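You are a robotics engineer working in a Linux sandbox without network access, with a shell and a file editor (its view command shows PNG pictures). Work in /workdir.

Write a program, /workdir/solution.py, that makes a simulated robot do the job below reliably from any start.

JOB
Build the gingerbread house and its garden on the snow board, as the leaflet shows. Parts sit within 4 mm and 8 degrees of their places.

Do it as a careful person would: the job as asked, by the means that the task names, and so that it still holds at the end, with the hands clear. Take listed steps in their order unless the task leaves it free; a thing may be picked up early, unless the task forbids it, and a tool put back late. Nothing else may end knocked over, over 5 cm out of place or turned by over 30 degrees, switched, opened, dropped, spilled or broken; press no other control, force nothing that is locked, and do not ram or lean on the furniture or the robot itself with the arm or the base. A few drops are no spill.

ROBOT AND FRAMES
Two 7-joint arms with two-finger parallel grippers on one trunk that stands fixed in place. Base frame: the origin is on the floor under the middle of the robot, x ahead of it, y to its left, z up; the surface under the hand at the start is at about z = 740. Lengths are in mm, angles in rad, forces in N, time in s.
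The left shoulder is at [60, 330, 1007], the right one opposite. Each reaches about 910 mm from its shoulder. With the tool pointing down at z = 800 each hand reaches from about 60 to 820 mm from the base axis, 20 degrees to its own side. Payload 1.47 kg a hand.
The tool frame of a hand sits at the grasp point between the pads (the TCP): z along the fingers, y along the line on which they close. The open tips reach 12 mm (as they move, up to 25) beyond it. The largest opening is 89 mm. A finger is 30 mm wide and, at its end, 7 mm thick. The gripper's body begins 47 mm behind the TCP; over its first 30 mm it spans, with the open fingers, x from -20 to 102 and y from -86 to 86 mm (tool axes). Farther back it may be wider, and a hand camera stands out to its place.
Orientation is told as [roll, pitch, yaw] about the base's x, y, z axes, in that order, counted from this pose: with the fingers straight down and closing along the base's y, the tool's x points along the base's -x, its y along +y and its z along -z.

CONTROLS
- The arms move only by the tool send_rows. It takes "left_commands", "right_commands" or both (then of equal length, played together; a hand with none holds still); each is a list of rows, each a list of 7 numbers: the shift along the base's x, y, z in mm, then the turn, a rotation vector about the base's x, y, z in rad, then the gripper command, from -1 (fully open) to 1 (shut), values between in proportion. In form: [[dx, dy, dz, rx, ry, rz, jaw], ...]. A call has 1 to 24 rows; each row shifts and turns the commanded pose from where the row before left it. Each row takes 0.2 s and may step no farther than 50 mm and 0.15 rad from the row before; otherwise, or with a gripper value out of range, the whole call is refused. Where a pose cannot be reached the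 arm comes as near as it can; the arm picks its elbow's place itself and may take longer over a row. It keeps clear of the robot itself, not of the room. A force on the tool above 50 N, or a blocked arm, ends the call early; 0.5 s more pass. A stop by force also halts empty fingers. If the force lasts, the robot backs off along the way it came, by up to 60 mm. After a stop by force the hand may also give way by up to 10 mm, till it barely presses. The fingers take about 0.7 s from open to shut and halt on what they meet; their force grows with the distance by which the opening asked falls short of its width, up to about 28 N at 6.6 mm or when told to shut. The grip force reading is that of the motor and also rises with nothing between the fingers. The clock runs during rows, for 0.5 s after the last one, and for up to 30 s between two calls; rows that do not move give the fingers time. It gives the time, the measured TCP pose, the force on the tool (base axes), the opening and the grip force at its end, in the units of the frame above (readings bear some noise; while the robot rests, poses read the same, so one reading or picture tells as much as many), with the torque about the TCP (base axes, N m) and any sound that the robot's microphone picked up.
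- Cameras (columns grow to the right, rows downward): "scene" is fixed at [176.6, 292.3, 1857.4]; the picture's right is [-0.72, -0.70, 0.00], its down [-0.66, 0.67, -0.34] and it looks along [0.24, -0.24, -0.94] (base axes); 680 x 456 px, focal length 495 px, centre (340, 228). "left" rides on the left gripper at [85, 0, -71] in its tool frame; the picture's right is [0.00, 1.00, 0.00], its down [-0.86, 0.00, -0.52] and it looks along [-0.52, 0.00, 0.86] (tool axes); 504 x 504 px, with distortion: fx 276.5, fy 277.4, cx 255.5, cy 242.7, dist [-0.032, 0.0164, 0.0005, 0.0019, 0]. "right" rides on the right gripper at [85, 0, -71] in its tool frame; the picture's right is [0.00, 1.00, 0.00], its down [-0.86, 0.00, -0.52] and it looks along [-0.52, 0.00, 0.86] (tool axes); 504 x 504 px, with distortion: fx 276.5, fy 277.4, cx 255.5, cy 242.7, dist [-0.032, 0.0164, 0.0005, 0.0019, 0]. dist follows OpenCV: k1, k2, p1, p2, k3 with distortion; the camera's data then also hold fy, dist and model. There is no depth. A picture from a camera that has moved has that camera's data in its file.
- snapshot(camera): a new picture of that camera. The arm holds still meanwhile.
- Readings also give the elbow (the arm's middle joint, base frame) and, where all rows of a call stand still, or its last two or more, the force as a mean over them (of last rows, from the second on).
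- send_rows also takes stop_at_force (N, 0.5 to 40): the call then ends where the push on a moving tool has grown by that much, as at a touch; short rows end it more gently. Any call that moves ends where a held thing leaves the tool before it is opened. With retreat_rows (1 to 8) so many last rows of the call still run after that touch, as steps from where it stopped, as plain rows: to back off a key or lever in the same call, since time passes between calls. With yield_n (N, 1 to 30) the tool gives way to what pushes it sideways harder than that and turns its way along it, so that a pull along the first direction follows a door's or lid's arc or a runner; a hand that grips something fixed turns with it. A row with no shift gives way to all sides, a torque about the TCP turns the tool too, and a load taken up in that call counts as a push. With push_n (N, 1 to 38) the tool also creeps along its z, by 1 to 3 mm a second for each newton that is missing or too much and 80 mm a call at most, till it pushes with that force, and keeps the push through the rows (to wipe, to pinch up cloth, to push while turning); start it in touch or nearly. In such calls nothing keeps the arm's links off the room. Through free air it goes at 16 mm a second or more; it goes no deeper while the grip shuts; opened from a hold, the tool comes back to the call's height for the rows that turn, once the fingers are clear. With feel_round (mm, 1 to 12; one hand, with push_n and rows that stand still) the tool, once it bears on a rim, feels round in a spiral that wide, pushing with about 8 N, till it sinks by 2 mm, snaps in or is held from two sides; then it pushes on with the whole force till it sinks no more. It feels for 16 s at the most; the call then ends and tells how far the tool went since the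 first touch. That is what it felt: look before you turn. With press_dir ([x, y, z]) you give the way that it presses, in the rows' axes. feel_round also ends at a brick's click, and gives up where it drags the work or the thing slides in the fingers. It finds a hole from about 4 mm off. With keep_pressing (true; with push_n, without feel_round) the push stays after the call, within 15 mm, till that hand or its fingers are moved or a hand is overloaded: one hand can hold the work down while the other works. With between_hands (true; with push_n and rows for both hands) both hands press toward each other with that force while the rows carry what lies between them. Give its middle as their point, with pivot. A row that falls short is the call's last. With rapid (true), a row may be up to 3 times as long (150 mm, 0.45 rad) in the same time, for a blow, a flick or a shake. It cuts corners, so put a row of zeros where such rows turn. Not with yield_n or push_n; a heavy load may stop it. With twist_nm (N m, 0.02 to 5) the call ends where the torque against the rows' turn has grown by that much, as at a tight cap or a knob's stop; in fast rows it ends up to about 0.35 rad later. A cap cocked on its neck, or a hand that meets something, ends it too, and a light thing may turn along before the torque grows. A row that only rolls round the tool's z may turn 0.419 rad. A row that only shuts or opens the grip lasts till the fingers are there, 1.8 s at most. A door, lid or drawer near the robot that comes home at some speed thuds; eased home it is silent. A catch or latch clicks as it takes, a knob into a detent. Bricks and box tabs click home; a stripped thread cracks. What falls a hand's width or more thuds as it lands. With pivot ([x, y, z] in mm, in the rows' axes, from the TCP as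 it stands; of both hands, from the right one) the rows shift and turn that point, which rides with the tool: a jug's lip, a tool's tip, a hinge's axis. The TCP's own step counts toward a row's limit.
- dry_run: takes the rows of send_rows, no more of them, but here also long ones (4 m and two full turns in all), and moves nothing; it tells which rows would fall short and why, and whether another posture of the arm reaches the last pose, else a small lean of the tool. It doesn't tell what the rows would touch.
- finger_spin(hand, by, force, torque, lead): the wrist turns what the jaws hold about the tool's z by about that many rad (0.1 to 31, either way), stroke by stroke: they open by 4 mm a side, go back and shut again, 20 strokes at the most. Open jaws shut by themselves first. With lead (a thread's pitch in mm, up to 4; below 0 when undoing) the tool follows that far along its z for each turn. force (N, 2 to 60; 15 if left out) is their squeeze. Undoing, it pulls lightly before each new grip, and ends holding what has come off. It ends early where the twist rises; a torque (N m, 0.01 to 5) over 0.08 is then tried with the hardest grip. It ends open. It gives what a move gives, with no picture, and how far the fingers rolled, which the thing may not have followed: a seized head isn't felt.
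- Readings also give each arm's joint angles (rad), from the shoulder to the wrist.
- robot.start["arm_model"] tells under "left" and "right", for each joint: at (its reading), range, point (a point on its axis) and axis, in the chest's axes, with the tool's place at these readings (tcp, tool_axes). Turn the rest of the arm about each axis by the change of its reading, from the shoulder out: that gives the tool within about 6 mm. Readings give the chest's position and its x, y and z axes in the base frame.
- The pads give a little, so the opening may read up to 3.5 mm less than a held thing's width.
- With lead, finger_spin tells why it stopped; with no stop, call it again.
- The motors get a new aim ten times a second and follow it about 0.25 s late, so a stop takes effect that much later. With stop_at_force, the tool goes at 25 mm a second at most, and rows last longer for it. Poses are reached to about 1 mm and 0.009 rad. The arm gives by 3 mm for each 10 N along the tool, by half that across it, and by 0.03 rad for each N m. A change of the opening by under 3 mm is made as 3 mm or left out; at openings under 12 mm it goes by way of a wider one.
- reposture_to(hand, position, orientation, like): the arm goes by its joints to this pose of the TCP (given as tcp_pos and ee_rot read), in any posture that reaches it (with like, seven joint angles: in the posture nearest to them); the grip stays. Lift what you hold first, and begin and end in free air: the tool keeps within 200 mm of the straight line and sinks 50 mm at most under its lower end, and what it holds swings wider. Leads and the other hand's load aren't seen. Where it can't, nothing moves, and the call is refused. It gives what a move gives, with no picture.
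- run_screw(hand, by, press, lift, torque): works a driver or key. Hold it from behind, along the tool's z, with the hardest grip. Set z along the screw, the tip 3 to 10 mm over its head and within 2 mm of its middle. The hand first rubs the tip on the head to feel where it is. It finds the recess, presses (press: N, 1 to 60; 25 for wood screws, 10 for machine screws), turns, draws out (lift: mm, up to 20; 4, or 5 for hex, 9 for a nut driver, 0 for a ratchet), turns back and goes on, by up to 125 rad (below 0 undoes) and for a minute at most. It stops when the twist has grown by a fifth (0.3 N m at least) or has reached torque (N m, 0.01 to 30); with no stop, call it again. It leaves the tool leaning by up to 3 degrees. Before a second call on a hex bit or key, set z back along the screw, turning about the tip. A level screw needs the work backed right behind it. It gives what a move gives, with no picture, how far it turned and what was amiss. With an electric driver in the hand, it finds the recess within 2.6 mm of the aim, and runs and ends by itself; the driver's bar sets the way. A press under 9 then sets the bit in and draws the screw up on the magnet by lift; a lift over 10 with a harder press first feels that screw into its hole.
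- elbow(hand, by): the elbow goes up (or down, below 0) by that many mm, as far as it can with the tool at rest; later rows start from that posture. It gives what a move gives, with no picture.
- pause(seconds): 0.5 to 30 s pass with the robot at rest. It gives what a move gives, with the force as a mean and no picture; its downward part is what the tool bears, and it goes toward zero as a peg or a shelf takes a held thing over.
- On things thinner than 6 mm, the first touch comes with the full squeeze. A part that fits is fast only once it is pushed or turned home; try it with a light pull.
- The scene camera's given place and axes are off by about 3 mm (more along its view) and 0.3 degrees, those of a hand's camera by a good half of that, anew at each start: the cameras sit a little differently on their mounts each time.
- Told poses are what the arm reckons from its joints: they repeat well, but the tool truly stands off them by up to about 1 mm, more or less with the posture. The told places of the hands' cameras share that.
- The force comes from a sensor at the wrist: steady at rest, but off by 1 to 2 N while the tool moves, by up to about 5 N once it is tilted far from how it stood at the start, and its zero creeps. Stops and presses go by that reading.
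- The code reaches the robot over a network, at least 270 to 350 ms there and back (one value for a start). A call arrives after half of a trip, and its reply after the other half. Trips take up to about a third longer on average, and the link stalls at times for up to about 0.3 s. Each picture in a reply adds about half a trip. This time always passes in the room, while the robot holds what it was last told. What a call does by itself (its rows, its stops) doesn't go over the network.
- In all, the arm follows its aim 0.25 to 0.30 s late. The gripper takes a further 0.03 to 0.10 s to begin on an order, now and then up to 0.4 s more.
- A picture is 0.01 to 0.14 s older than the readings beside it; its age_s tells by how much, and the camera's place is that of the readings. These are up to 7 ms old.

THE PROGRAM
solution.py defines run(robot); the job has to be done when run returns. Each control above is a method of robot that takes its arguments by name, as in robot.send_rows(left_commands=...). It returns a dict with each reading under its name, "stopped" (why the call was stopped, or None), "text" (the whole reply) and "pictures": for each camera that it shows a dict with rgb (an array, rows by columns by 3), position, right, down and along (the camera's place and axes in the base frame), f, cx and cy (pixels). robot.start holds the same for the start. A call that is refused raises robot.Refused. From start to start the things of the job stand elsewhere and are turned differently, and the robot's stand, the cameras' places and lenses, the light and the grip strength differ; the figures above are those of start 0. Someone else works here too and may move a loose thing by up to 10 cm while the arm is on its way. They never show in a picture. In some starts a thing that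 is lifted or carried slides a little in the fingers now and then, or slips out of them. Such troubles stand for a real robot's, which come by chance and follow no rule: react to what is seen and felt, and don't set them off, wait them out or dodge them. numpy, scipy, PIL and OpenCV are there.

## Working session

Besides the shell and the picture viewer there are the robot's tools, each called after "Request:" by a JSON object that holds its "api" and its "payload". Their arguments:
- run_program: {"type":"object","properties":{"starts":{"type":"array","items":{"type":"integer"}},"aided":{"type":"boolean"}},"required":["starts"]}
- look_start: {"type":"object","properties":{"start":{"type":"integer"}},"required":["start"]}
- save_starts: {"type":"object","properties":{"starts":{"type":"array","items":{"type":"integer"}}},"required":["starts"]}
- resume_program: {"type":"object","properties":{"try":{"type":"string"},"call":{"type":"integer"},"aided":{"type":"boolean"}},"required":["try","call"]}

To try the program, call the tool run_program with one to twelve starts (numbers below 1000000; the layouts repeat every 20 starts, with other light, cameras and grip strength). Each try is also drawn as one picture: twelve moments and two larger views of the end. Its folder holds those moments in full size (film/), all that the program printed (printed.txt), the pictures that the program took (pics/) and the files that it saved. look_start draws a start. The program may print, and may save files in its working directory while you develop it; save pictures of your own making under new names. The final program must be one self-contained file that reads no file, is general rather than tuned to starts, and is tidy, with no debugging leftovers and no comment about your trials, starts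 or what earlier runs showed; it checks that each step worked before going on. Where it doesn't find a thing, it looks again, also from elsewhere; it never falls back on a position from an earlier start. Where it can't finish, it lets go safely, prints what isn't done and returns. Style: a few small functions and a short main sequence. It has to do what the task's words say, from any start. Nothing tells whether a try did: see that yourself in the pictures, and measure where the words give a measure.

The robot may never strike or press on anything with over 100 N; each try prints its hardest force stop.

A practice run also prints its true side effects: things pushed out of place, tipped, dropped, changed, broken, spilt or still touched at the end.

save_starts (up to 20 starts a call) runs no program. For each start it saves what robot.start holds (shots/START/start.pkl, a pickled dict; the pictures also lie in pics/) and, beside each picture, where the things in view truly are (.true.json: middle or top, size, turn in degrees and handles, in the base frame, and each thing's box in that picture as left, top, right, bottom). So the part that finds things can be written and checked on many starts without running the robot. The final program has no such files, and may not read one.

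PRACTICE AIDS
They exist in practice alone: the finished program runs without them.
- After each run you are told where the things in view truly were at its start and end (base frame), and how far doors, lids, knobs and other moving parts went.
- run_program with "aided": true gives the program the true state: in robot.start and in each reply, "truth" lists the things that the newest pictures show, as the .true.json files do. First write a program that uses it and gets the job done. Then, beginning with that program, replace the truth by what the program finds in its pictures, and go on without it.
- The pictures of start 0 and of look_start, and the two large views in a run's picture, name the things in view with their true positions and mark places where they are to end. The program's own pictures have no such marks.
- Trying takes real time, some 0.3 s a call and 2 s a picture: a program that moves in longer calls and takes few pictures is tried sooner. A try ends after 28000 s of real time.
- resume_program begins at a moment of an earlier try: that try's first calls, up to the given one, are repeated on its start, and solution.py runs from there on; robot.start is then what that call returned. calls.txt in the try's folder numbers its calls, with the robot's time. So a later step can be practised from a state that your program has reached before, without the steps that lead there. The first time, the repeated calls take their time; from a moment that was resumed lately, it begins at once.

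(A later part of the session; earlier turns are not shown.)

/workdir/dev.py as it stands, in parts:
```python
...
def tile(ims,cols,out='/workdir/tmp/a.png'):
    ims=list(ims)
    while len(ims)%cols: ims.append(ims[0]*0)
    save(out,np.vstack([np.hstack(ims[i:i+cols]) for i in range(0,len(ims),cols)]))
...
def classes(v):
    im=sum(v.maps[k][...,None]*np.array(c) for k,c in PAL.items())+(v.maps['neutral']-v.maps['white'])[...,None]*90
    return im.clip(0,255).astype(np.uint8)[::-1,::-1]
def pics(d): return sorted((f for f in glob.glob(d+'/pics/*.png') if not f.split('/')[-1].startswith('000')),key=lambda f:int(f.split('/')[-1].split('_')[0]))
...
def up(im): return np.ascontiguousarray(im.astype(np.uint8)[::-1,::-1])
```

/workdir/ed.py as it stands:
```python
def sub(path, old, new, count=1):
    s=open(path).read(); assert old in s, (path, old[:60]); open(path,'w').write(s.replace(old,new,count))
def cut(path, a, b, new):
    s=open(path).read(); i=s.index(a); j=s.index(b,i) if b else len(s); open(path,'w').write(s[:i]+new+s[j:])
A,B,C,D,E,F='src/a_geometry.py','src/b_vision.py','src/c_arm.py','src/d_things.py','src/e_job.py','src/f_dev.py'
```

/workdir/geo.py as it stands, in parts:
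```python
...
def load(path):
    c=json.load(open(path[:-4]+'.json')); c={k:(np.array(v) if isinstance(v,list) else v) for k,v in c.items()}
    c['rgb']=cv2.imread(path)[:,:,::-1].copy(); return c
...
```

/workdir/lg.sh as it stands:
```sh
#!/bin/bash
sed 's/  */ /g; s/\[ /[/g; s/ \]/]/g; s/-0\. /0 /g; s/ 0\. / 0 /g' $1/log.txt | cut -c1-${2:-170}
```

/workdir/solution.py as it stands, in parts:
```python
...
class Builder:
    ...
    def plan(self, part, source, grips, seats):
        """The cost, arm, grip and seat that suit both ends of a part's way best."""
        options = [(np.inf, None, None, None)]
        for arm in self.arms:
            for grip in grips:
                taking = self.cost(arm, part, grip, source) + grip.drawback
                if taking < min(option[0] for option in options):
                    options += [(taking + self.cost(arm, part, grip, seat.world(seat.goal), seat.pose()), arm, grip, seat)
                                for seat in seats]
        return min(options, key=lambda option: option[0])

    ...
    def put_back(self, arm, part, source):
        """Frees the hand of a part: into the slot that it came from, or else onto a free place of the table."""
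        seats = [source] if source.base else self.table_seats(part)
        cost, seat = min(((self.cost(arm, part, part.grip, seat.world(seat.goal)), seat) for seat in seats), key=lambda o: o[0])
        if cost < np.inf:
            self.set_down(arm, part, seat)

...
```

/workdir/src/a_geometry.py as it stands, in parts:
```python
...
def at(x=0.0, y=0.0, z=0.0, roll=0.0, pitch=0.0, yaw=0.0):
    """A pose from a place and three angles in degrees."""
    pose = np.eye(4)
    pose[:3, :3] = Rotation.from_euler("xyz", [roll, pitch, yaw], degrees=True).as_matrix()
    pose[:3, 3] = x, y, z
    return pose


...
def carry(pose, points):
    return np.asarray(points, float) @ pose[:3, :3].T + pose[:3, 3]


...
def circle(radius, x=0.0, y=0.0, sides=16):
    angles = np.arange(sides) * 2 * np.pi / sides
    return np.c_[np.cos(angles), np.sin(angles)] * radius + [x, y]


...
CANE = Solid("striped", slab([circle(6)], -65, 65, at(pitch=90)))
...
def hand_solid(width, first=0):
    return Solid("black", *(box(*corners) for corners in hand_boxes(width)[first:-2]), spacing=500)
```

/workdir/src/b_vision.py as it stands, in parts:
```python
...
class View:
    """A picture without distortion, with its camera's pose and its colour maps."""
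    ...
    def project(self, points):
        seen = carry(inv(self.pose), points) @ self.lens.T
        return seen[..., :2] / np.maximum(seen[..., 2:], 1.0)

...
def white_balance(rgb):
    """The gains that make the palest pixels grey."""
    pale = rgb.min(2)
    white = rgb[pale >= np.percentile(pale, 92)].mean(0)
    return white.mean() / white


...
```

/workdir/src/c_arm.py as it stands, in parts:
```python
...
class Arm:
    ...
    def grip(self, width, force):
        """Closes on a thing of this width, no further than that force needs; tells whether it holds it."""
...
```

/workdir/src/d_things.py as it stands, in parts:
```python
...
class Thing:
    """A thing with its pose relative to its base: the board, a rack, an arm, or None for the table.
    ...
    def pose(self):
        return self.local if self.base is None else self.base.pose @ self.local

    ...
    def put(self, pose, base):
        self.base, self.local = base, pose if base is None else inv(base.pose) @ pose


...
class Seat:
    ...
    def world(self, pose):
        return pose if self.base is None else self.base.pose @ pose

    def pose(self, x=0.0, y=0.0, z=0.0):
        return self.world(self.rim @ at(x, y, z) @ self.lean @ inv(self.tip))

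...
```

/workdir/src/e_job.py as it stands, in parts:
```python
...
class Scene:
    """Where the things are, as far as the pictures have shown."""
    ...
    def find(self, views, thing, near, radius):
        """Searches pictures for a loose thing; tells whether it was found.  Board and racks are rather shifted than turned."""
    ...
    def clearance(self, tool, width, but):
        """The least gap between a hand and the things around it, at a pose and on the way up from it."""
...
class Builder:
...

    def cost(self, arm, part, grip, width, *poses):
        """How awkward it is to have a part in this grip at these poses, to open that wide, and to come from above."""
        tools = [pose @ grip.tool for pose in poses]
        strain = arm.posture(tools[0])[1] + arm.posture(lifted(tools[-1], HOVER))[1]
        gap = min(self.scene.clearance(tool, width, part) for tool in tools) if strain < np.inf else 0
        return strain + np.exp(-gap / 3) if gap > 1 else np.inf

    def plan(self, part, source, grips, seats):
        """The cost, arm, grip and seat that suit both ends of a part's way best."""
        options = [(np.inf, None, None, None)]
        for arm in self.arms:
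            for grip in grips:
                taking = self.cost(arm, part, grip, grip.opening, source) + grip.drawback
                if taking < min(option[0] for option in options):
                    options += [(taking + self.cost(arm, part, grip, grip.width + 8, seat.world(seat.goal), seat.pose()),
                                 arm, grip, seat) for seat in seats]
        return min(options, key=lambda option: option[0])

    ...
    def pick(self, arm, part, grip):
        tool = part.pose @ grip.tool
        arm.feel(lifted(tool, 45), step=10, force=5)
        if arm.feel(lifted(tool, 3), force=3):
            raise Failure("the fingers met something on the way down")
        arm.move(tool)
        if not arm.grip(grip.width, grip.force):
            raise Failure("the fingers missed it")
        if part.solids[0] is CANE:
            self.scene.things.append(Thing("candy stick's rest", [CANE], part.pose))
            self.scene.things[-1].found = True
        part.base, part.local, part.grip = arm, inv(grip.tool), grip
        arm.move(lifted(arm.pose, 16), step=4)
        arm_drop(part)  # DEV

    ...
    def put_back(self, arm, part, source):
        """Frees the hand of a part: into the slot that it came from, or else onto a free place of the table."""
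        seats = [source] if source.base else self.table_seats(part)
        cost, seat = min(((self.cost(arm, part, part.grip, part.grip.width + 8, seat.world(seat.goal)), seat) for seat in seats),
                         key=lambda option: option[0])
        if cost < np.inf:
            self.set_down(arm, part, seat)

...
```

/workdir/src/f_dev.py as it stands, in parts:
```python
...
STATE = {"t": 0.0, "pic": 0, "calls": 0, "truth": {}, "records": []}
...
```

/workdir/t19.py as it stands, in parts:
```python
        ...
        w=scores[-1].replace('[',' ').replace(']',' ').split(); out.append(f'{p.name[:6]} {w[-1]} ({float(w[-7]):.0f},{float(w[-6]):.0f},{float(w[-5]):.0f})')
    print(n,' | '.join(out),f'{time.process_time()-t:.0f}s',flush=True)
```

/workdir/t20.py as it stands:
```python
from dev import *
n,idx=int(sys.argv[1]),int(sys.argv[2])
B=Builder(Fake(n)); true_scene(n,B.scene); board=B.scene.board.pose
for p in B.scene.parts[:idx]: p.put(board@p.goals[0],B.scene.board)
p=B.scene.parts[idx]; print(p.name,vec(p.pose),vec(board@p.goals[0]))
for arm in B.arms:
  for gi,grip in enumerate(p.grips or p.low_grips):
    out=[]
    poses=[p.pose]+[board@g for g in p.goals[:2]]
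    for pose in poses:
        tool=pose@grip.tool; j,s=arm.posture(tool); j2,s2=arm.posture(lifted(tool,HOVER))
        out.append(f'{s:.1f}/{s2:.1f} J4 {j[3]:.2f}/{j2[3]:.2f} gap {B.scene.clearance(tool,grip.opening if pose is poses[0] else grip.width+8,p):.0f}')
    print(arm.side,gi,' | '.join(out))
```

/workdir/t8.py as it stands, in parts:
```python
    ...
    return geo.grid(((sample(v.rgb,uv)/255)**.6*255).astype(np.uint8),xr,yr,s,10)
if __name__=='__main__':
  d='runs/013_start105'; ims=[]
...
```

```bash
cd /workdir; export OMP_NUM_THREADS=1; python3 - <<'E'
from ed import *
sub(E,'''    def cost(self, arm, part, grip, width, *poses):
        """How awkward it is to have a part in this grip at these poses, to open that wide, and to come from above."""''','''    def cost(self, arm, part, grip, *poses, opening=8):
        """How awkward it is to have a part in this grip at these poses, to open further there, and to come from above."""''')
sub(E,"self.scene.clearance(tool, width, part) for tool","self.scene.clearance(tool, grip.width + opening, part) for tool")
sub(E,"taking = self.cost(arm, part, grip, grip.opening, source) + grip.drawback","taking = self.cost(arm, part, grip, source, opening=14) + grip.drawback")
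sub(E,'''options += [(taking + self.cost(arm, part, grip, grip.width + 8, seat.world(seat.goal), seat.pose()),
                                 arm, grip, seat) for seat in seats]''','''options += [(taking + self.cost(arm, part, grip, seat.world(seat.goal), seat.pose()), arm, grip, seat)
                                for seat in seats]''')
sub(E,"cost, seat = min(((self.cost(arm, part, part.grip, part.grip.width + 8, seat.world(seat.goal)), seat) for seat in seats),\n                         key=lambda option: option[0])","cost, seat = min(((self.cost(arm, part, part.grip, seat.world(seat.goal)), seat) for seat in seats), key=lambda o: o[0])")
E
sed -i 's/grip.opening if/grip.width+14 if/' t20.py; python3 t4.py 6 13 12; ./lg.sh runs/021_start116 200 | sed -n '/== door/,$p' | head -70
```

```text
6 [510. -63.  82.] L5:0.4 L5:0.1 L5:0.3 L5:0.4 R0:1.1 R2:0.4 L0:0.4 R0:0.3(tilt 0) R5:0.1 R5:0.3 R5:0.1 R5:0.1 R1:0.4 R1:0.7 R0:1.7 R0:0.8 7
13 [471.   8. -88.] L5:0.3 L5:0.1 L5:0.4 L5:0.3 R0:1.3 R2:0.6 L0:0.6 L2:0.6(tilt nan) R5:0.3 R5:0.3 R5:0.2 R5:0.1 R1:0.6 R1:0.6 L0:1.2 FAIL-yellow lollipop (turn 0.9 n17 0.6 [ 360. -300.] 18s) 25
12 [424.  61. -93.] L0:0.3 L0:0.1 L0:0.4 L0:0.3 R0:1.2 R2:1.0 L0:0.7 L2:0.6(tilt nan) R0:0.6 R0:0.4 R0:0.4 R0:0.1 R1:0.8 R1:0.7 R1:2.2 L0:1.7 9
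[277.8 c137 p18] == door
[277.8 c137 p18] plan door: right cost 1.24 grip 0 goal [0. -35. -12. 0 0. 180.]
[291.6 c144 p19] fit garden rack d [-1.9 0 0.1 0.1 0 -0.2] share 0.84 n 404 
[291.6 c144 p19] fit door d [0 -0.1 -0.1 0.2 0 0.] share 0.85 n 76 true: [-0.2 -0.8 0.3] yaw 0 tilt 0/0
[301.4 c149 p19] grip 0.8 width 31.5 force 12.3
[303.9 c151 p19] grip 1.5 width 31.5 force 16.4
[316.6 c157 p20] fit snow board d [1. -1.2 0.2 0 -0.3 0.1] share 1.00 n 889 
[316.6 c157 p20] hand door pinch 15.9 width 31.5 true: [0.1 0.5 1.1] yaw 0 tilt 11/11
[329.9 c161 p20] touch (0, -8) at [-0.4 -8. -0.7] F [0. 0.3 1.6]
[331.4 c163 p21] fit snow board d [-0.3 0.3 0 0 0. 0.1] share 0.89 n 690 
[331.4 c163 p21] gauge [0.2 -8.4 -0.7] true: [0.1 0.5 0.8] yaw 0 tilt 11/11
[331.4 c163 p21] foot [0. -12. 0.] 0.46
[331.4 c163 p21] FAIL transfer it hangs askew in the fingers 15.8 31.5
[344.5 c169 p22] fit garden rack d [0. -0.3 -0.2 0 0. 0.] share 0.76 n 270 
[344.5 c169 p22] hand door pinch 16.7 width 31.5 true: [0. -3.2 2.3] yaw 3 tilt 18/11
[358.7 c173 p22] touch (0, -8) at [-0.3 -8.6 -2.5] F [-0.7 0.3 0.6]
[360.1 c175 p23] fit garden rack d [0.2 -0.3 0.1 0 0 -0.2] share 0.75 n 167 
[360.1 c175 p23] gauge [-0.4 -8.6 -2.6] true: [0.4 -2.9 2.3] yaw 3 tilt 19/11
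[360.1 c175 p23] foot [0 2.8 0.] 0.17
[365.4 c177 p23] touch [0. 0.] at [0.1 0 -0.1] F [-0.3 0.8 0.3]
[369.8 c179 p23] touch [0. -1.] at [-0.8 -1.1 0.1] F [-0.7 0.8 0.6]
[374.1 c181 p23] touch [0. 1.] at [-0.1 1.1 -0.1] F [-0.7 0.6 0.7]
[378.4 c183 p23] touch [0. -2.] at [0. -1.7 -0.1] F [-0.7 0.6 0.6]
[382.8 c185 p23] touch [0. 2.] at [0.3 2.3 0.1] F [-0.6 0.7 0.]
[387.1 c187 p23] touch [0. 0.25] at [-0.1 0.3 -0.1] F [-0.5 0.7 0.3]
[391.5 c189 p23] touch [0. -0.5] at [0. -0.9 0.2] F [-0.4 0.7 0.1]
[395.8 c191 p23] touch [0. -2.5] at [0.3 -2.6 -0.1] F [-0.4 0.9 0.2]
[400.6 c195 p24] fit garden rack d [-0.2 0.2 -0.2 0 -0.1 0.2] share 0.73 n 275 
[400.6 c195 p24] hand door pinch 16.5 width 31.5 true: [-0.8 -3.4 -0.3] yaw 3 tilt 18/11
[413.0 c199 p24] touch (0, -8) at [0.4 -8.3 0.3] F [-0.8 0.7 0.7]
[414.3 c201 p25] fit garden rack d [0.2 0 0.1 0.1 0.1 -0.2] share 0.81 n 170 
[414.3 c201 p25] gauge [0.3 -8.5 0.1] true: [-0.1 -2.9 -0.2] yaw 4 tilt 18/10
[414.3 c201 p25] foot [0 3. 0.] 0.15
[419.6 c203 p25] touch [0. 1.25] at [0 1.6 0.1] F [-0.8 0.8 0.4]
[424.0 c205 p25] touch [0. 0.] at [-0.2 -0.1 -0.2] F [-0.6 0.5 0.]
[428.3 c207 p25] touch [0. 0.75] at [0.5 0.6 0.3] F [-0.7 0.5 0.5]
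[432.7 c209 p25] touch [0. -1.75] at [-0.2 -1.8 -0.1] F [-0.5 0.9 0.2]
[437.1 c211 p25] touch [0. 2.75] at [0.2 2.6 -0.3] F [-0.6 0.5 0.3]
[441.5 c213 p25] touch [0. -0.75] at [0 0 0.2] F [-0.4 0.8 0.4]
[445.9 c215 p25] touch [0. -1.] at [-0.1 -1.5 -0.2] F [-0.5 0.9 0.]
[450.2 c217 p25] touch [0. -3.] at [-0.1 -3. 0.] F [-0.4 0.6 0.3]
[455.2 c221 p26] fit garden rack d [-0.3 -0.1 -0.1 0 -0.1 0.1] share 0.75 n 277 
[455.2 c221 p26] hand door pinch 16.0 width 31.5 true: [-0.9 -3.4 -0.3] yaw 4 tilt 18/10
[467.5 c225 p26] touch (0, -8) at [0. -8. 0.4] F [-0.4 0.8 0.5]
[468.9 c227 p27] fit garden rack d [0.2 -0.1 0.2 0 0. -0.1] share 0.74 n 175 
[468.9 c227 p27] gauge [-0.2 -8.2 0.3] true: [-0.4 -3.2 -0.4] yaw 4 tilt 19/11
[468.9 c227 p27] foot [0 1.6 0.] 0.18
[474.2 c229 p27] touch [0. 1.25] at [0.4 1.8 -0.2] F [-0.1 0.8 0.1]
[478.6 c231 p27] touch [0. -0.75] at [0.1 -0.7 0.] F [-0.3 0.7 0.4]
[483.0 c233 p27] touch [0. 0.75] at [-0.1 0.9 -0.] F [-0.8 0.8 0.8]
[487.3 c235 p27] touch [0. 3.25] at [0 3.4 -0.] F [-0.8 0.9 0.3]
[492.0 c237 p27] touch [0. -2.25] at [-0.2 -2.4 0.1] F [-0.5 1. 0.]
[496.3 c239 p27] touch [0. -3.75] at [-0.3 -3.9 -0.1] F [-0.5 1. 0.4]
[500.7 c241 p27] touch [0. -0.25] at [-0.5 -0.3 -0.] F [-0.1 1.1 0.]
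[505.0 c243 p27] touch [0. 2.5] at [-0.1 2.8 0.3] F [-0.4 0.9 0.5]
[510.0 c247 p28] fit garden rack d [0 0.2 0.1 0 -0.1 0.2] share 0.72 n 277 
[510.0 c247 p28] hand door pinch 15.7 width 31.5 true: [-0.9 -2.8 -0.5] yaw 4 tilt 18/10
[522.8 c251 p28] touch (0, -8) at [0.3 -8.2 -0.3] F [-0.6 0.4 0.5]
[524.2 c253 p29] fit garden rack d [0.2 -0.1 -0.3 0 0.1 -0.1] share 0.84 n 170 
[524.2 c253 p29] gauge [0.2 -8.3 -0.1] true: [-0.9 -3.1 0.3] yaw 3 tilt 19/11
[524.2 c253 p29] foot [0 0.4 0.] 0.21
[529.5 c255 p29] touch [0. 1.] at [0 1.1 -0.1] F [-0.9 0.4 0.5]
[533.9 c257 p29] touch [0. -1.25] at [0.2 -1.9 0.] F [-0.8 0.9 0.5]
[538.2 c259 p29] touch [0. -0.75] at [0. -0.4 -0.1] F [-0.5 0.7 0.2]
[542.6 c261 p29] touch [0. 2.] at [0 2. 0.1] F [-0.9 0.5 0.5]
[546.8 c263 p29] touch [0. -1.25] at [0.2 -1.4 0.1] F [-0.3 0.6 0.1]
[551.2 c265 p29] touch [0. 0.5] at [0.1 -0.1 -0.1] F [-0.7 0.7 0.4]
[555.6 c267 p29] touch [0. -3.] at [0.3 -3.4 0.1] F [-0.2 0.6 0.2]
[560.1 c269 p29] touch [0. 4.] at [0.1 3.8 -0.] F [-0.3 0.7 0.1]
[561.9 c270 p29] FAIL it does not go in true: [-3.4 -15.1 -13.8] yaw 4 tilt 19/11
```

```bash
cd /workdir; cat rv.py; for n in 103 107 116; do echo == $n; grep -n "STOP\|found \|FAIL\|==" runs/021_start$n/log.txt | cut -c1-190 | sed -n '10,45p'; done
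```

```text
# python3 rv.py RUN pic,pic,... [cols] [size] [crop u0,v0,u1,v1 in the turned picture]
from dev import *
d=sys.argv[1]; sel=[int(x) for x in sys.argv[2].split(',')]; cols=int(sys.argv[3]) if len(sys.argv)>3 else 3; size=int(sys.argv[4]) if len(sys.argv)>4 else 600
crop=[int(x) for x in sys.argv[5].split(',')] if len(sys.argv)>5 else [0,0,504,504]
R=pickle.load(open(d+'/records.pkl','rb')); ims=[]
for k in sel:
    v=View(load(pics(d)[k-1]),1.0,at()); s=size/(crop[2]-crop[0])
    im=cv2.resize(up(v.rgb)[crop[1]:crop[3],crop[0]:crop[2]],None,fx=s,fy=s,interpolation=cv2.INTER_CUBIC)
    if not os.environ.get('RAW'):
      for j,r in enumerate([r for r in R if r['pic']==k]):
        for u,w,ok in r['dots']:
            cv2.circle(im,(int(((503-u-crop[0]+.5)*s-.5)*16),int(((503-w-crop[1]+.5)*s-.5)*16)),16,((0,255,0),(0,255,255))[j%2] if ok else (255,0,0),-1,shift=4)
    cv2.putText(im,str(k),(5,20),0,.7,(255,0,0),2); ims.append(im)
tile(ims,cols)
== 103
11:[  23.3 c14 p2] == gable
17:[  70.8 c30 p3]    STOP send_rows test drop in row 8 of 24
18:[  70.8 c30 p3]    FAIL transfer test drop in row 8 of 24 22.8 0.0
19:[  70.8 c30 p3]    FAIL test drop in row 8 of 24 true: [ -51.6  -52.3 -170.7] yaw 34 tilt 0/1
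20:[  70.8 c30 p3] == gable
23:[  89.9 c41 p5] == gable
41:[ 162.3 c77 p9] == side wall
42:[ 162.3 c77 p9]    FAIL no grip reaches both its place and its goal true: [1.  0.8 0.7] yaw 0 tilt 0/0
43:[ 168.4 c79 p9] == side wall
44:[ 168.4 c79 p9]    FAIL no grip reaches both its place and its goal true: [1.  0.8 0.7] yaw 0 tilt 0/0
45:[ 168.4 c79 p9] == side wall
46:[ 168.4 c79 p9]    FAIL no grip reaches both its place and its goal true: [1.  0.8 0.7] yaw 0 tilt 0/0
47:[ 168.4 c79 p9] == side wall
48:[ 168.4 c79 p9]    FAIL no grip reaches both its place and its goal true: [1.  0.8 0.7] yaw 0 tilt 0/0
49:[ 168.4 c79 p9] == side wall
50:[ 168.4 c79 p9]    FAIL no grip reaches both its place and its goal true: [1.  0.8 0.7] yaw 0 tilt 0/0
51:[ 168.4 c79 p9] == side wall
52:[ 168.4 c79 p9]    FAIL no grip reaches both its place and its goal true: [1.  0.8 0.7] yaw 0 tilt 0/0
53:[ 168.4 c79 p9] == side wall
54:[ 168.4 c79 p9]    FAIL no grip reaches both its place and its goal true: [1.  0.8 0.7] yaw 0 tilt 0/0
55:[ 168.4 c79 p9] == side wall
56:[ 168.4 c79 p9]    FAIL no grip reaches both its place and its goal true: [1.  0.8 0.7] yaw 0 tilt 0/0
58:[ 168.4 c79 p9] == side wall
59:[ 168.4 c79 p9]    FAIL no grip reaches both its place and its goal true: [0.9 1.  0.5] yaw 0 tilt 0/0
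60:[ 168.4 c79 p9] == side wall
61:[ 168.4 c79 p9]    FAIL no grip reaches both its place and its goal true: [0.9 1.  0.5] yaw 0 tilt 0/0
62:[ 168.4 c79 p9] == side wall
63:[ 168.4 c79 p9]    FAIL no grip reaches both its place and its goal true: [0.9 1.  0.5] yaw 0 tilt 0/0
64:[ 168.4 c79 p9] == side wall
65:[ 168.4 c79 p9]    FAIL no grip reaches both its place and its goal true: [0.9 1.  0.5] yaw 0 tilt 0/0
66:[ 168.4 c79 p9] == side wall
67:[ 168.4 c79 p9]    FAIL no grip reaches both its place and its goal true: [0.9 1.  0.5] yaw 0 tilt 0/0
68:[ 168.4 c79 p9] == side wall
69:[ 168.4 c79 p9]    FAIL no grip reaches both its place and its goal true: [0.9 1.  0.5] yaw 0 tilt 0/0
70:[ 168.4 c79 p9] == side wall
71:[ 168.4 c79 p9]    FAIL no grip reaches both its place and its goal true: [0.9 1.  0.5] yaw 0 tilt 0/0
== 107
11:[  24.7 c14 p2] == door
16:[  68.7 c29 p3]    STOP send_rows test drop in row 7 of 18
17:[  68.7 c29 p3]    FAIL transfer test drop in row 7 of 18 0.1 26.9
18:[  68.7 c29 p3]    FAIL test drop in row 7 of 18 true: [ 133.6   10.8 -235.7] yaw -0 tilt 0/5
19:[  68.7 c29 p3] == door
24:[  87.4 c40 p5] == door
29:[ 103.0 c48 p6]    FAIL it is not in its place true: [-0.9 31.  18.8] yaw 87 tilt 90/90
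30:[ 108.8 c50 p6] == door
35:[ 135.8 c64 p8]    found door [ 437.1 -249.8  771.4   92.5  -33.   -19.4] 0.18 true: [ 1.5  3.3 -2.4] yaw -74 tilt 90/92
36:[ 135.8 c64 p8] == door
39:[ 155.1 c72 p9]    found door [ 425.2 -303.9  776.4  168.4  -85.9   78.5] 0.14 true: [-0.4 -8.3 -3.1] yaw 8 tilt 90/94
40:[ 189.6 c88 p11]    found door [ 428.1 -291.7  773.3  -12.7  -80.9  -73.5] 0.32 true: [ -1.7   0.9 -14.4] yaw -19 tilt 90/81
41:[ 189.6 c88 p11]    FAIL no grip reaches both its place and its goal true: [ -1.7   0.9 -14.4] yaw -19 tilt 90/81
42:[ 189.6 c88 p11] == door
43:[ 189.6 c88 p11]    FAIL no grip reaches both its place and its goal true: [ -1.7   0.9 -14.4] yaw -19 tilt 90/81
44:[ 189.6 c88 p11] == door
45:[ 189.6 c88 p11]    FAIL no grip reaches both its place and its goal true: [ -1.7   0.9 -14.4] yaw -19 tilt 90/81
46:[ 189.6 c88 p11] == door
47:[ 189.6 c88 p11]    FAIL no grip reaches both its place and its goal true: [ -1.7   0.9 -14.4] yaw -19 tilt 90/81
49:[ 189.6 c88 p11] == lower tree
54:[ 224.5 c104 p12]    STOP send_rows test drop in row 9 of 24
55:[ 224.5 c104 p12]    FAIL transfer test drop in row 9 of 24 0.0 2.1
56:[ 224.5 c104 p12]    FAIL test drop in row 9 of 24 true: [  71.8  -44.8 -241.3] yaw -34 tilt 0/1
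57:[ 224.5 c104 p12] == lower tree
62:[ 245.1 c115 p14]    found lower tree [ 382.9 -270.3  762.1   84.4    8.2  140.8] 0.68 true: [-0.5 -4.   1.6] yaw 1 tilt 90/84
63:[ 245.1 c115 p14] == lower tree
64:[ 245.1 c115 p14]    FAIL no grip reaches both its place and its goal true: [-0.5 -4.   1.6] yaw 1 tilt 90/84
65:[ 245.1 c115 p14] == lower tree
66:[ 245.1 c115 p14]    FAIL no grip reaches both its place and its goal true: [-0.5 -4.   1.6] yaw 1 tilt 90/84
67:[ 245.1 c115 p14] == lower tree
68:[ 245.1 c115 p14]    FAIL no grip reaches both its place and its goal true: [-0.5 -4.   1.6] yaw 1 tilt 90/84
69:[ 245.1 c115 p14] == lower tree
70:[ 245.1 c115 p14]    FAIL no grip reaches both its place and its goal true: [-0.5 -4.   1.6] yaw 1 tilt 90/84
71:[ 245.1 c115 p14] == lower tree
72:[ 245.1 c115 p14]    FAIL no grip reaches both its place and its goal true: [-0.5 -4.   1.6] yaw 1 tilt 90/84
73:[ 245.1 c115 p14] == lower tree
== 116
11:[  22.0 c14 p2] == gable
27:[  97.9 c45 p6] == gable
43:[ 157.2 c76 p10] == side wall
56:[ 216.1 c106 p14] == side wall
70:[ 277.8 c137 p18] == door
82:[ 331.4 c163 p21]    FAIL transfer it hangs askew in the fingers 15.8 31.5
139:[ 561.9 c270 p29]    FAIL it does not go in true: [ -3.4 -15.1 -13.8] yaw 4 tilt 19/11
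140:[ 569.2 c273 p29] == door
145:[ 587.8 c284 p31] == door
150:[ 595.9 c289 p32]    FAIL it is not in its place true: [  5.6  18.  -29.2] yaw -82 tilt 90/90
151:[ 601.6 c291 p32] == door
156:[ 620.3 c302 p34] == door
161:[ 628.2 c307 p35]    FAIL it is not in its place true: [  4.3  18.  -30.9] yaw -82 tilt 90/90
162:[ 633.9 c309 p35] == door
167:[ 652.6 c320 p37] == door
172:[ 661.9 c325 p38]    FAIL it is not in its place true: [  4.6  18.  -29.3] yaw -82 tilt 90/90
173:[ 667.5 c327 p38] == door
```

```bash
cd /workdir; export OMP_NUM_THREADS=1; cat > mv.py <<'E'
# python3 mv.py cols size run:pic run:pic ...
from dev import *
cols,size=int(sys.argv[1]),int(sys.argv[2]); ims=[]
for a in sys.argv[3:]:
    d,k=a.split(':'); d=glob.glob(f'runs/{d}*')[0] if '/' not in d else d
    p=load(pics(d)[int(k)-1]); im=up(p['rgb']) if p['rgb'].shape[0]==504 else p['rgb'][:,112:568].copy()
    im=cv2.resize(im,(size,size),interpolation=cv2.INTER_CUBIC); cv2.putText(im,a,(5,20),0,.6,(255,0,0),2); ims.append(im)
tile(ims,cols)
E
python3 mv.py 3 560 021_start103:4 021_start103:5 021_start107:7 021_start107:8 021_start107:13 021_start107:14
```

```text
(no output)
```

View /workdir/tmp/a.png

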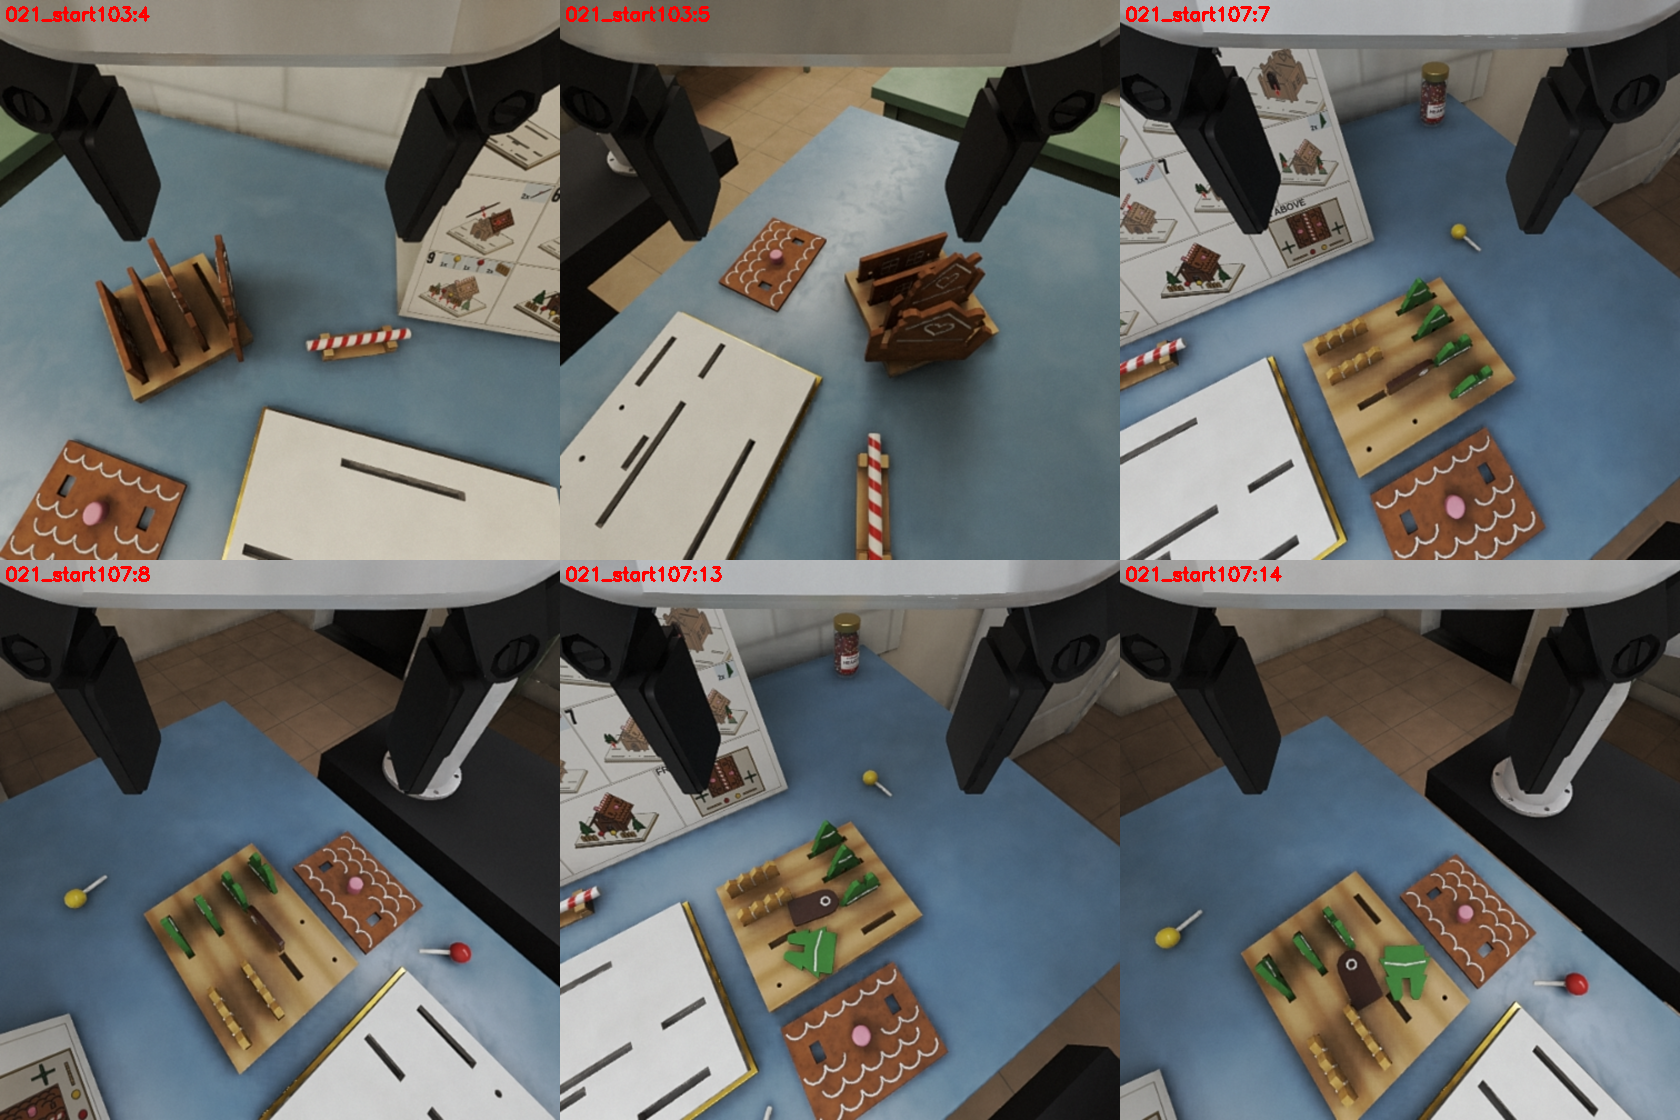

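```bash
cd /workdir; export OMP_NUM_THREADS=1; cat > t22.py <<'E'
# replay finds of lost parts: python3 t22.py [v] run:index ... | run
from dev import *
import dev
verbose='v' in sys.argv; ims=[]
def lg(*a,level=1):
    if level==1 or verbose: print(*a)
dev.log=lg
def scene_of(d,f):
    sc=Scene()
    while len(sc.things)<len(f['things']): sc.things.append(Thing("candy stick's rest",[CANE],at()))
    byname={}
    for t in sc.things: byname.setdefault(t.name,[]).append(t)
    order=[byname[n].pop(0) for n,*_ in f['things']]; sc.things=order
    for t,(n,pose,base,found,sway) in zip(order,f['things']):
        t.base=None; t.local=pose; t.found,t.sway=found,sway
    for t,(n,pose,base,found,sway) in zip(order,f['things']):
        if base is not None: t.put(pose,order[base])
    vs=[]
    for k,g,pose,w,tool in f['views']:
        v=View(load(pics(d)[k-1]),g,pose); v.hand=hand_solid(w),tool; v.pic,v.gains,v.width=k,g,w; vs.append(v)
    STATE['truth']=f['truth']
    return sc,order[f['index']],vs
def draw(v,th,colour=(0,255,255),im=None,half=90):
    im=cv2.resize(v.rgb.astype(np.uint8),None,fx=2,fy=2,interpolation=cv2.INTER_CUBIC)
    for s in th.solids:
        for u in v.project(carry(th.pose,s.points)): cv2.circle(im,(int(u[0]*2+.5),int(u[1]*2+.5)),0,colour,-1)
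    c=np.clip(v.project(th.middle),half,503-half).astype(int)*2
    return up(im[c[1]-2*half:c[1]+2*half,c[0]-2*half:c[0]+2*half])
if __name__=='__main__':
  for a in sys.argv[1:]:
    if a=='v': continue
    d,*ks=a.split(':'); d=glob.glob(f'runs/{d}*')[0]; F=pickle.load(open(d+'/finds.pkl','rb'))
    for k in map(int,ks) if ks else range(len(F)):
        f=F[k]
        if not ks and not (f['things'][f['index']][4][0]): continue
        sc,th,vs=scene_of(d,f); t=time.process_time(); print(d[5:],k,[v.pic for v in vs],end='')
        sc.find(vs,th,f['near'],f['radius'])
        if verbose: print(f'{time.process_time()-t:.0f}s')
        for v in vs:
            ims.append(draw(v,th)); cv2.putText(ims[-1],f'{d[-3:]}:{k}',(5,20),0,.6,(255,0,0),2)
  tile(ims,5 if len(ims)>8 else 4)
E
python3 t22.py 021_start107 021_start102 021_start114 021_start110 021_start119
```

```text
021_start107 9 [7, 8]   found door [ 426.8 -303.3  774.2   90.5   81.9 -177.2] 0.26 true: [-0.1 -2.4 -2.7] yaw 84 tilt 90/90
021_start107 10 [9]   found door [ 425.2 -303.9  776.4  168.4  -85.9   78.5] 0.14 true: [-0.4 -8.3 -3.1] yaw 8 tilt 90/94
021_start107 11 [10, 11]   found door [ 428.1 -291.7  773.3  -12.7  -80.9  -73.5] 0.32 true: [ -1.7   0.9 -14.4] yaw -19 tilt 90/81
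021_start107 12 [13, 14]   found lower tree [ 382.9 -270.3  762.1   84.4    8.2  140.8] 0.68 true: [-0.5 -4.   1.6] yaw 1 tilt 90/84
021_start102 9 [8, 9]   found upper tree [438.1   8.8 761.1  -0.8   0.4  25.3] 0.41 true: [ 0.2  0.7 -1.1] yaw 1 tilt 0/1
021_start114 9 [12, 13]   found roof panel [ 430.9  348.9  740.4    0.    -0.  -163.8] 0.71 true: [-0.2 -0.  -0.4] yaw -0 tilt 0/0
021_start110 9 [28, 29]   found roof panel [417.9 391.  740.2  -0.1  -0.1   6. ] 0.62 true: [ 1.2  0.8 -0.2] yaw 0 tilt 0/0
021_start119 9 [24, 25]   found roof panel [ 319.6 -318.   740.1   -0.2    0.    -2.6] 0.73 true: [ 0.4 -1.  -0.1] yaw -0 tilt 0/0
```

View /workdir/tmp/a.png

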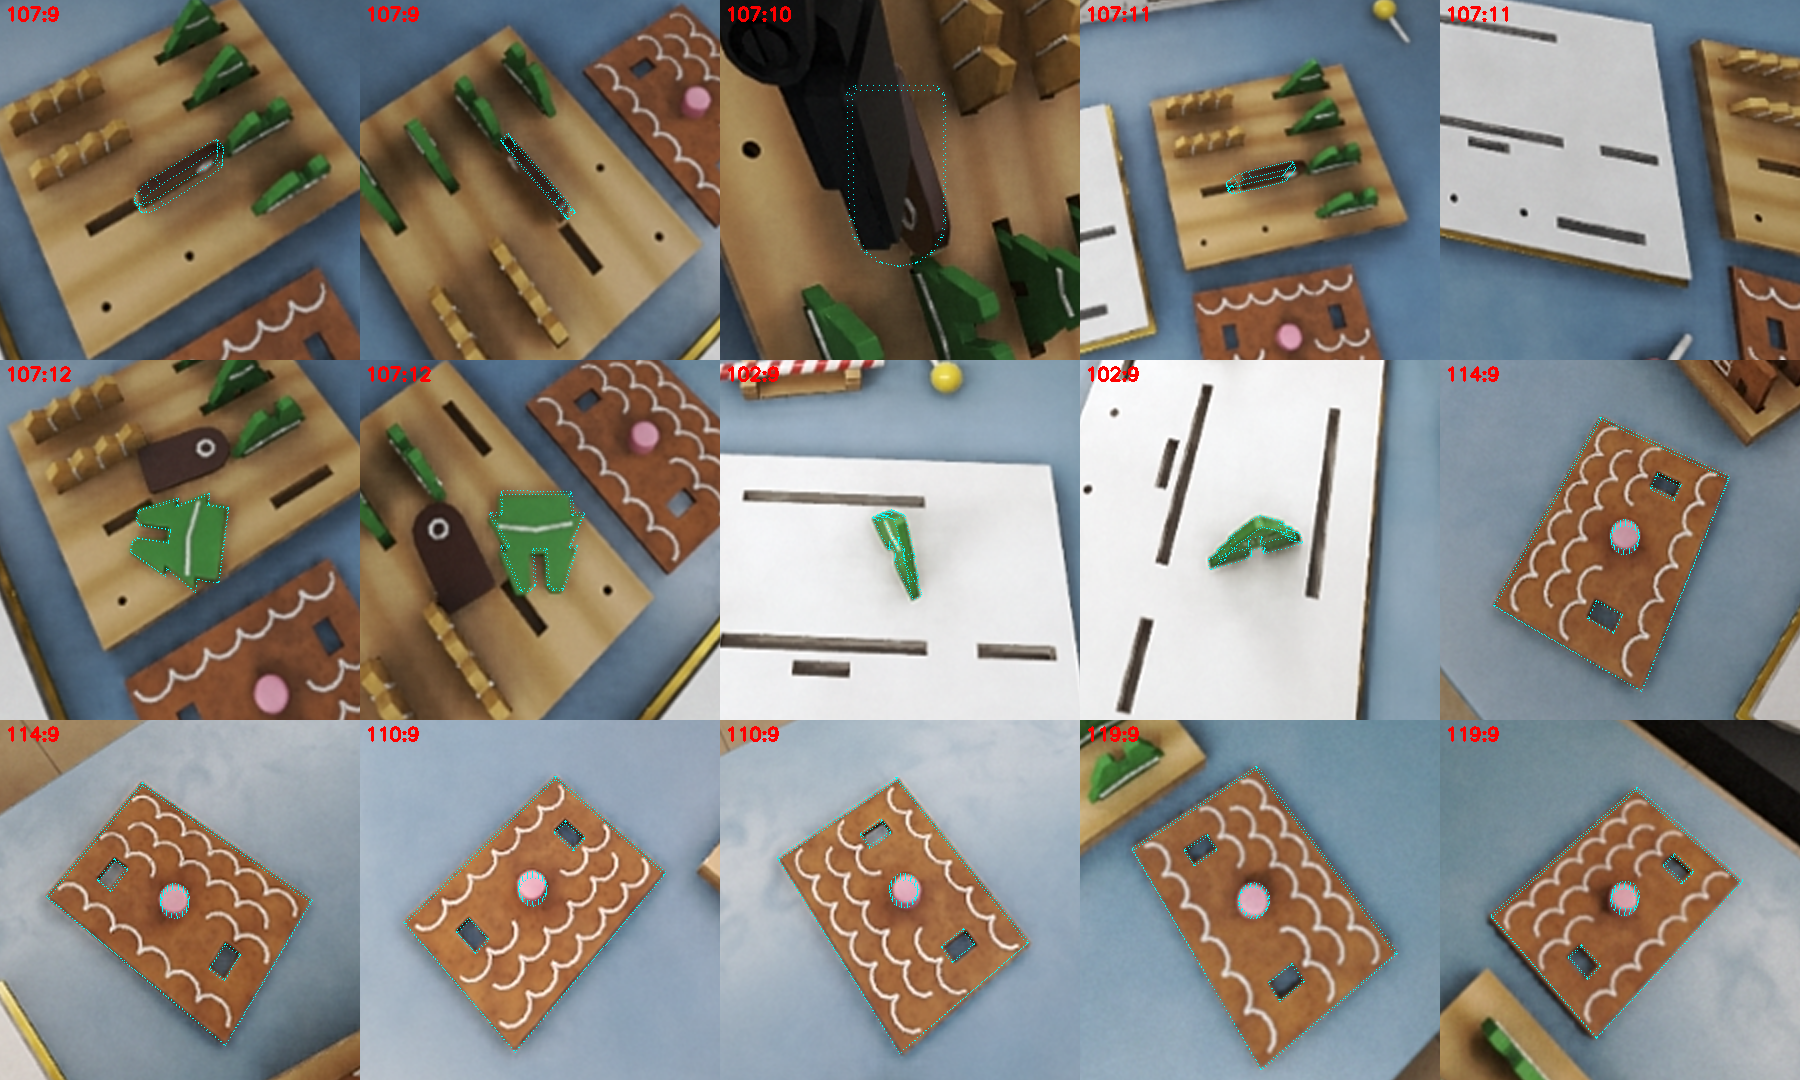

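```bash
cd /workdir; export OMP_NUM_THREADS=1; cat > cm.py <<'E'
# python3 cm.py cols half run:pic:x,y,z ... class maps round a point (needs records)
from dev import *
ims=[]; cols=int(sys.argv[1]); half=int(sys.argv[2])
for a in sys.argv[3:]:
    d,k,uv=a.split(':'); d=glob.glob(f'runs/{d}*')[0]; u,v=map(int,uv.split(','))
    P=pics(d); p=load(P[int(k)-1]); V=View(p,white_balance(p['rgb']),at())
    cl=classes(V).copy(); ch=up(np.dstack([V.maps['chocolate']*255]*3))
    for im in (up(V.rgb),cl): ims.append(cv2.resize(im[v-half:v+half,u-half:u+half],(300,300),interpolation=cv2.INTER_CUBIC))
tile(ims,cols)
E
python3 cm.py 6 90 021_start103:4:160,285 021_start103:5:325,275 021_start107:13:230,320 021_start110:1:130,250 021_start112:2:130,250 021_start116:30:250,300
```

```text
(no output)
```

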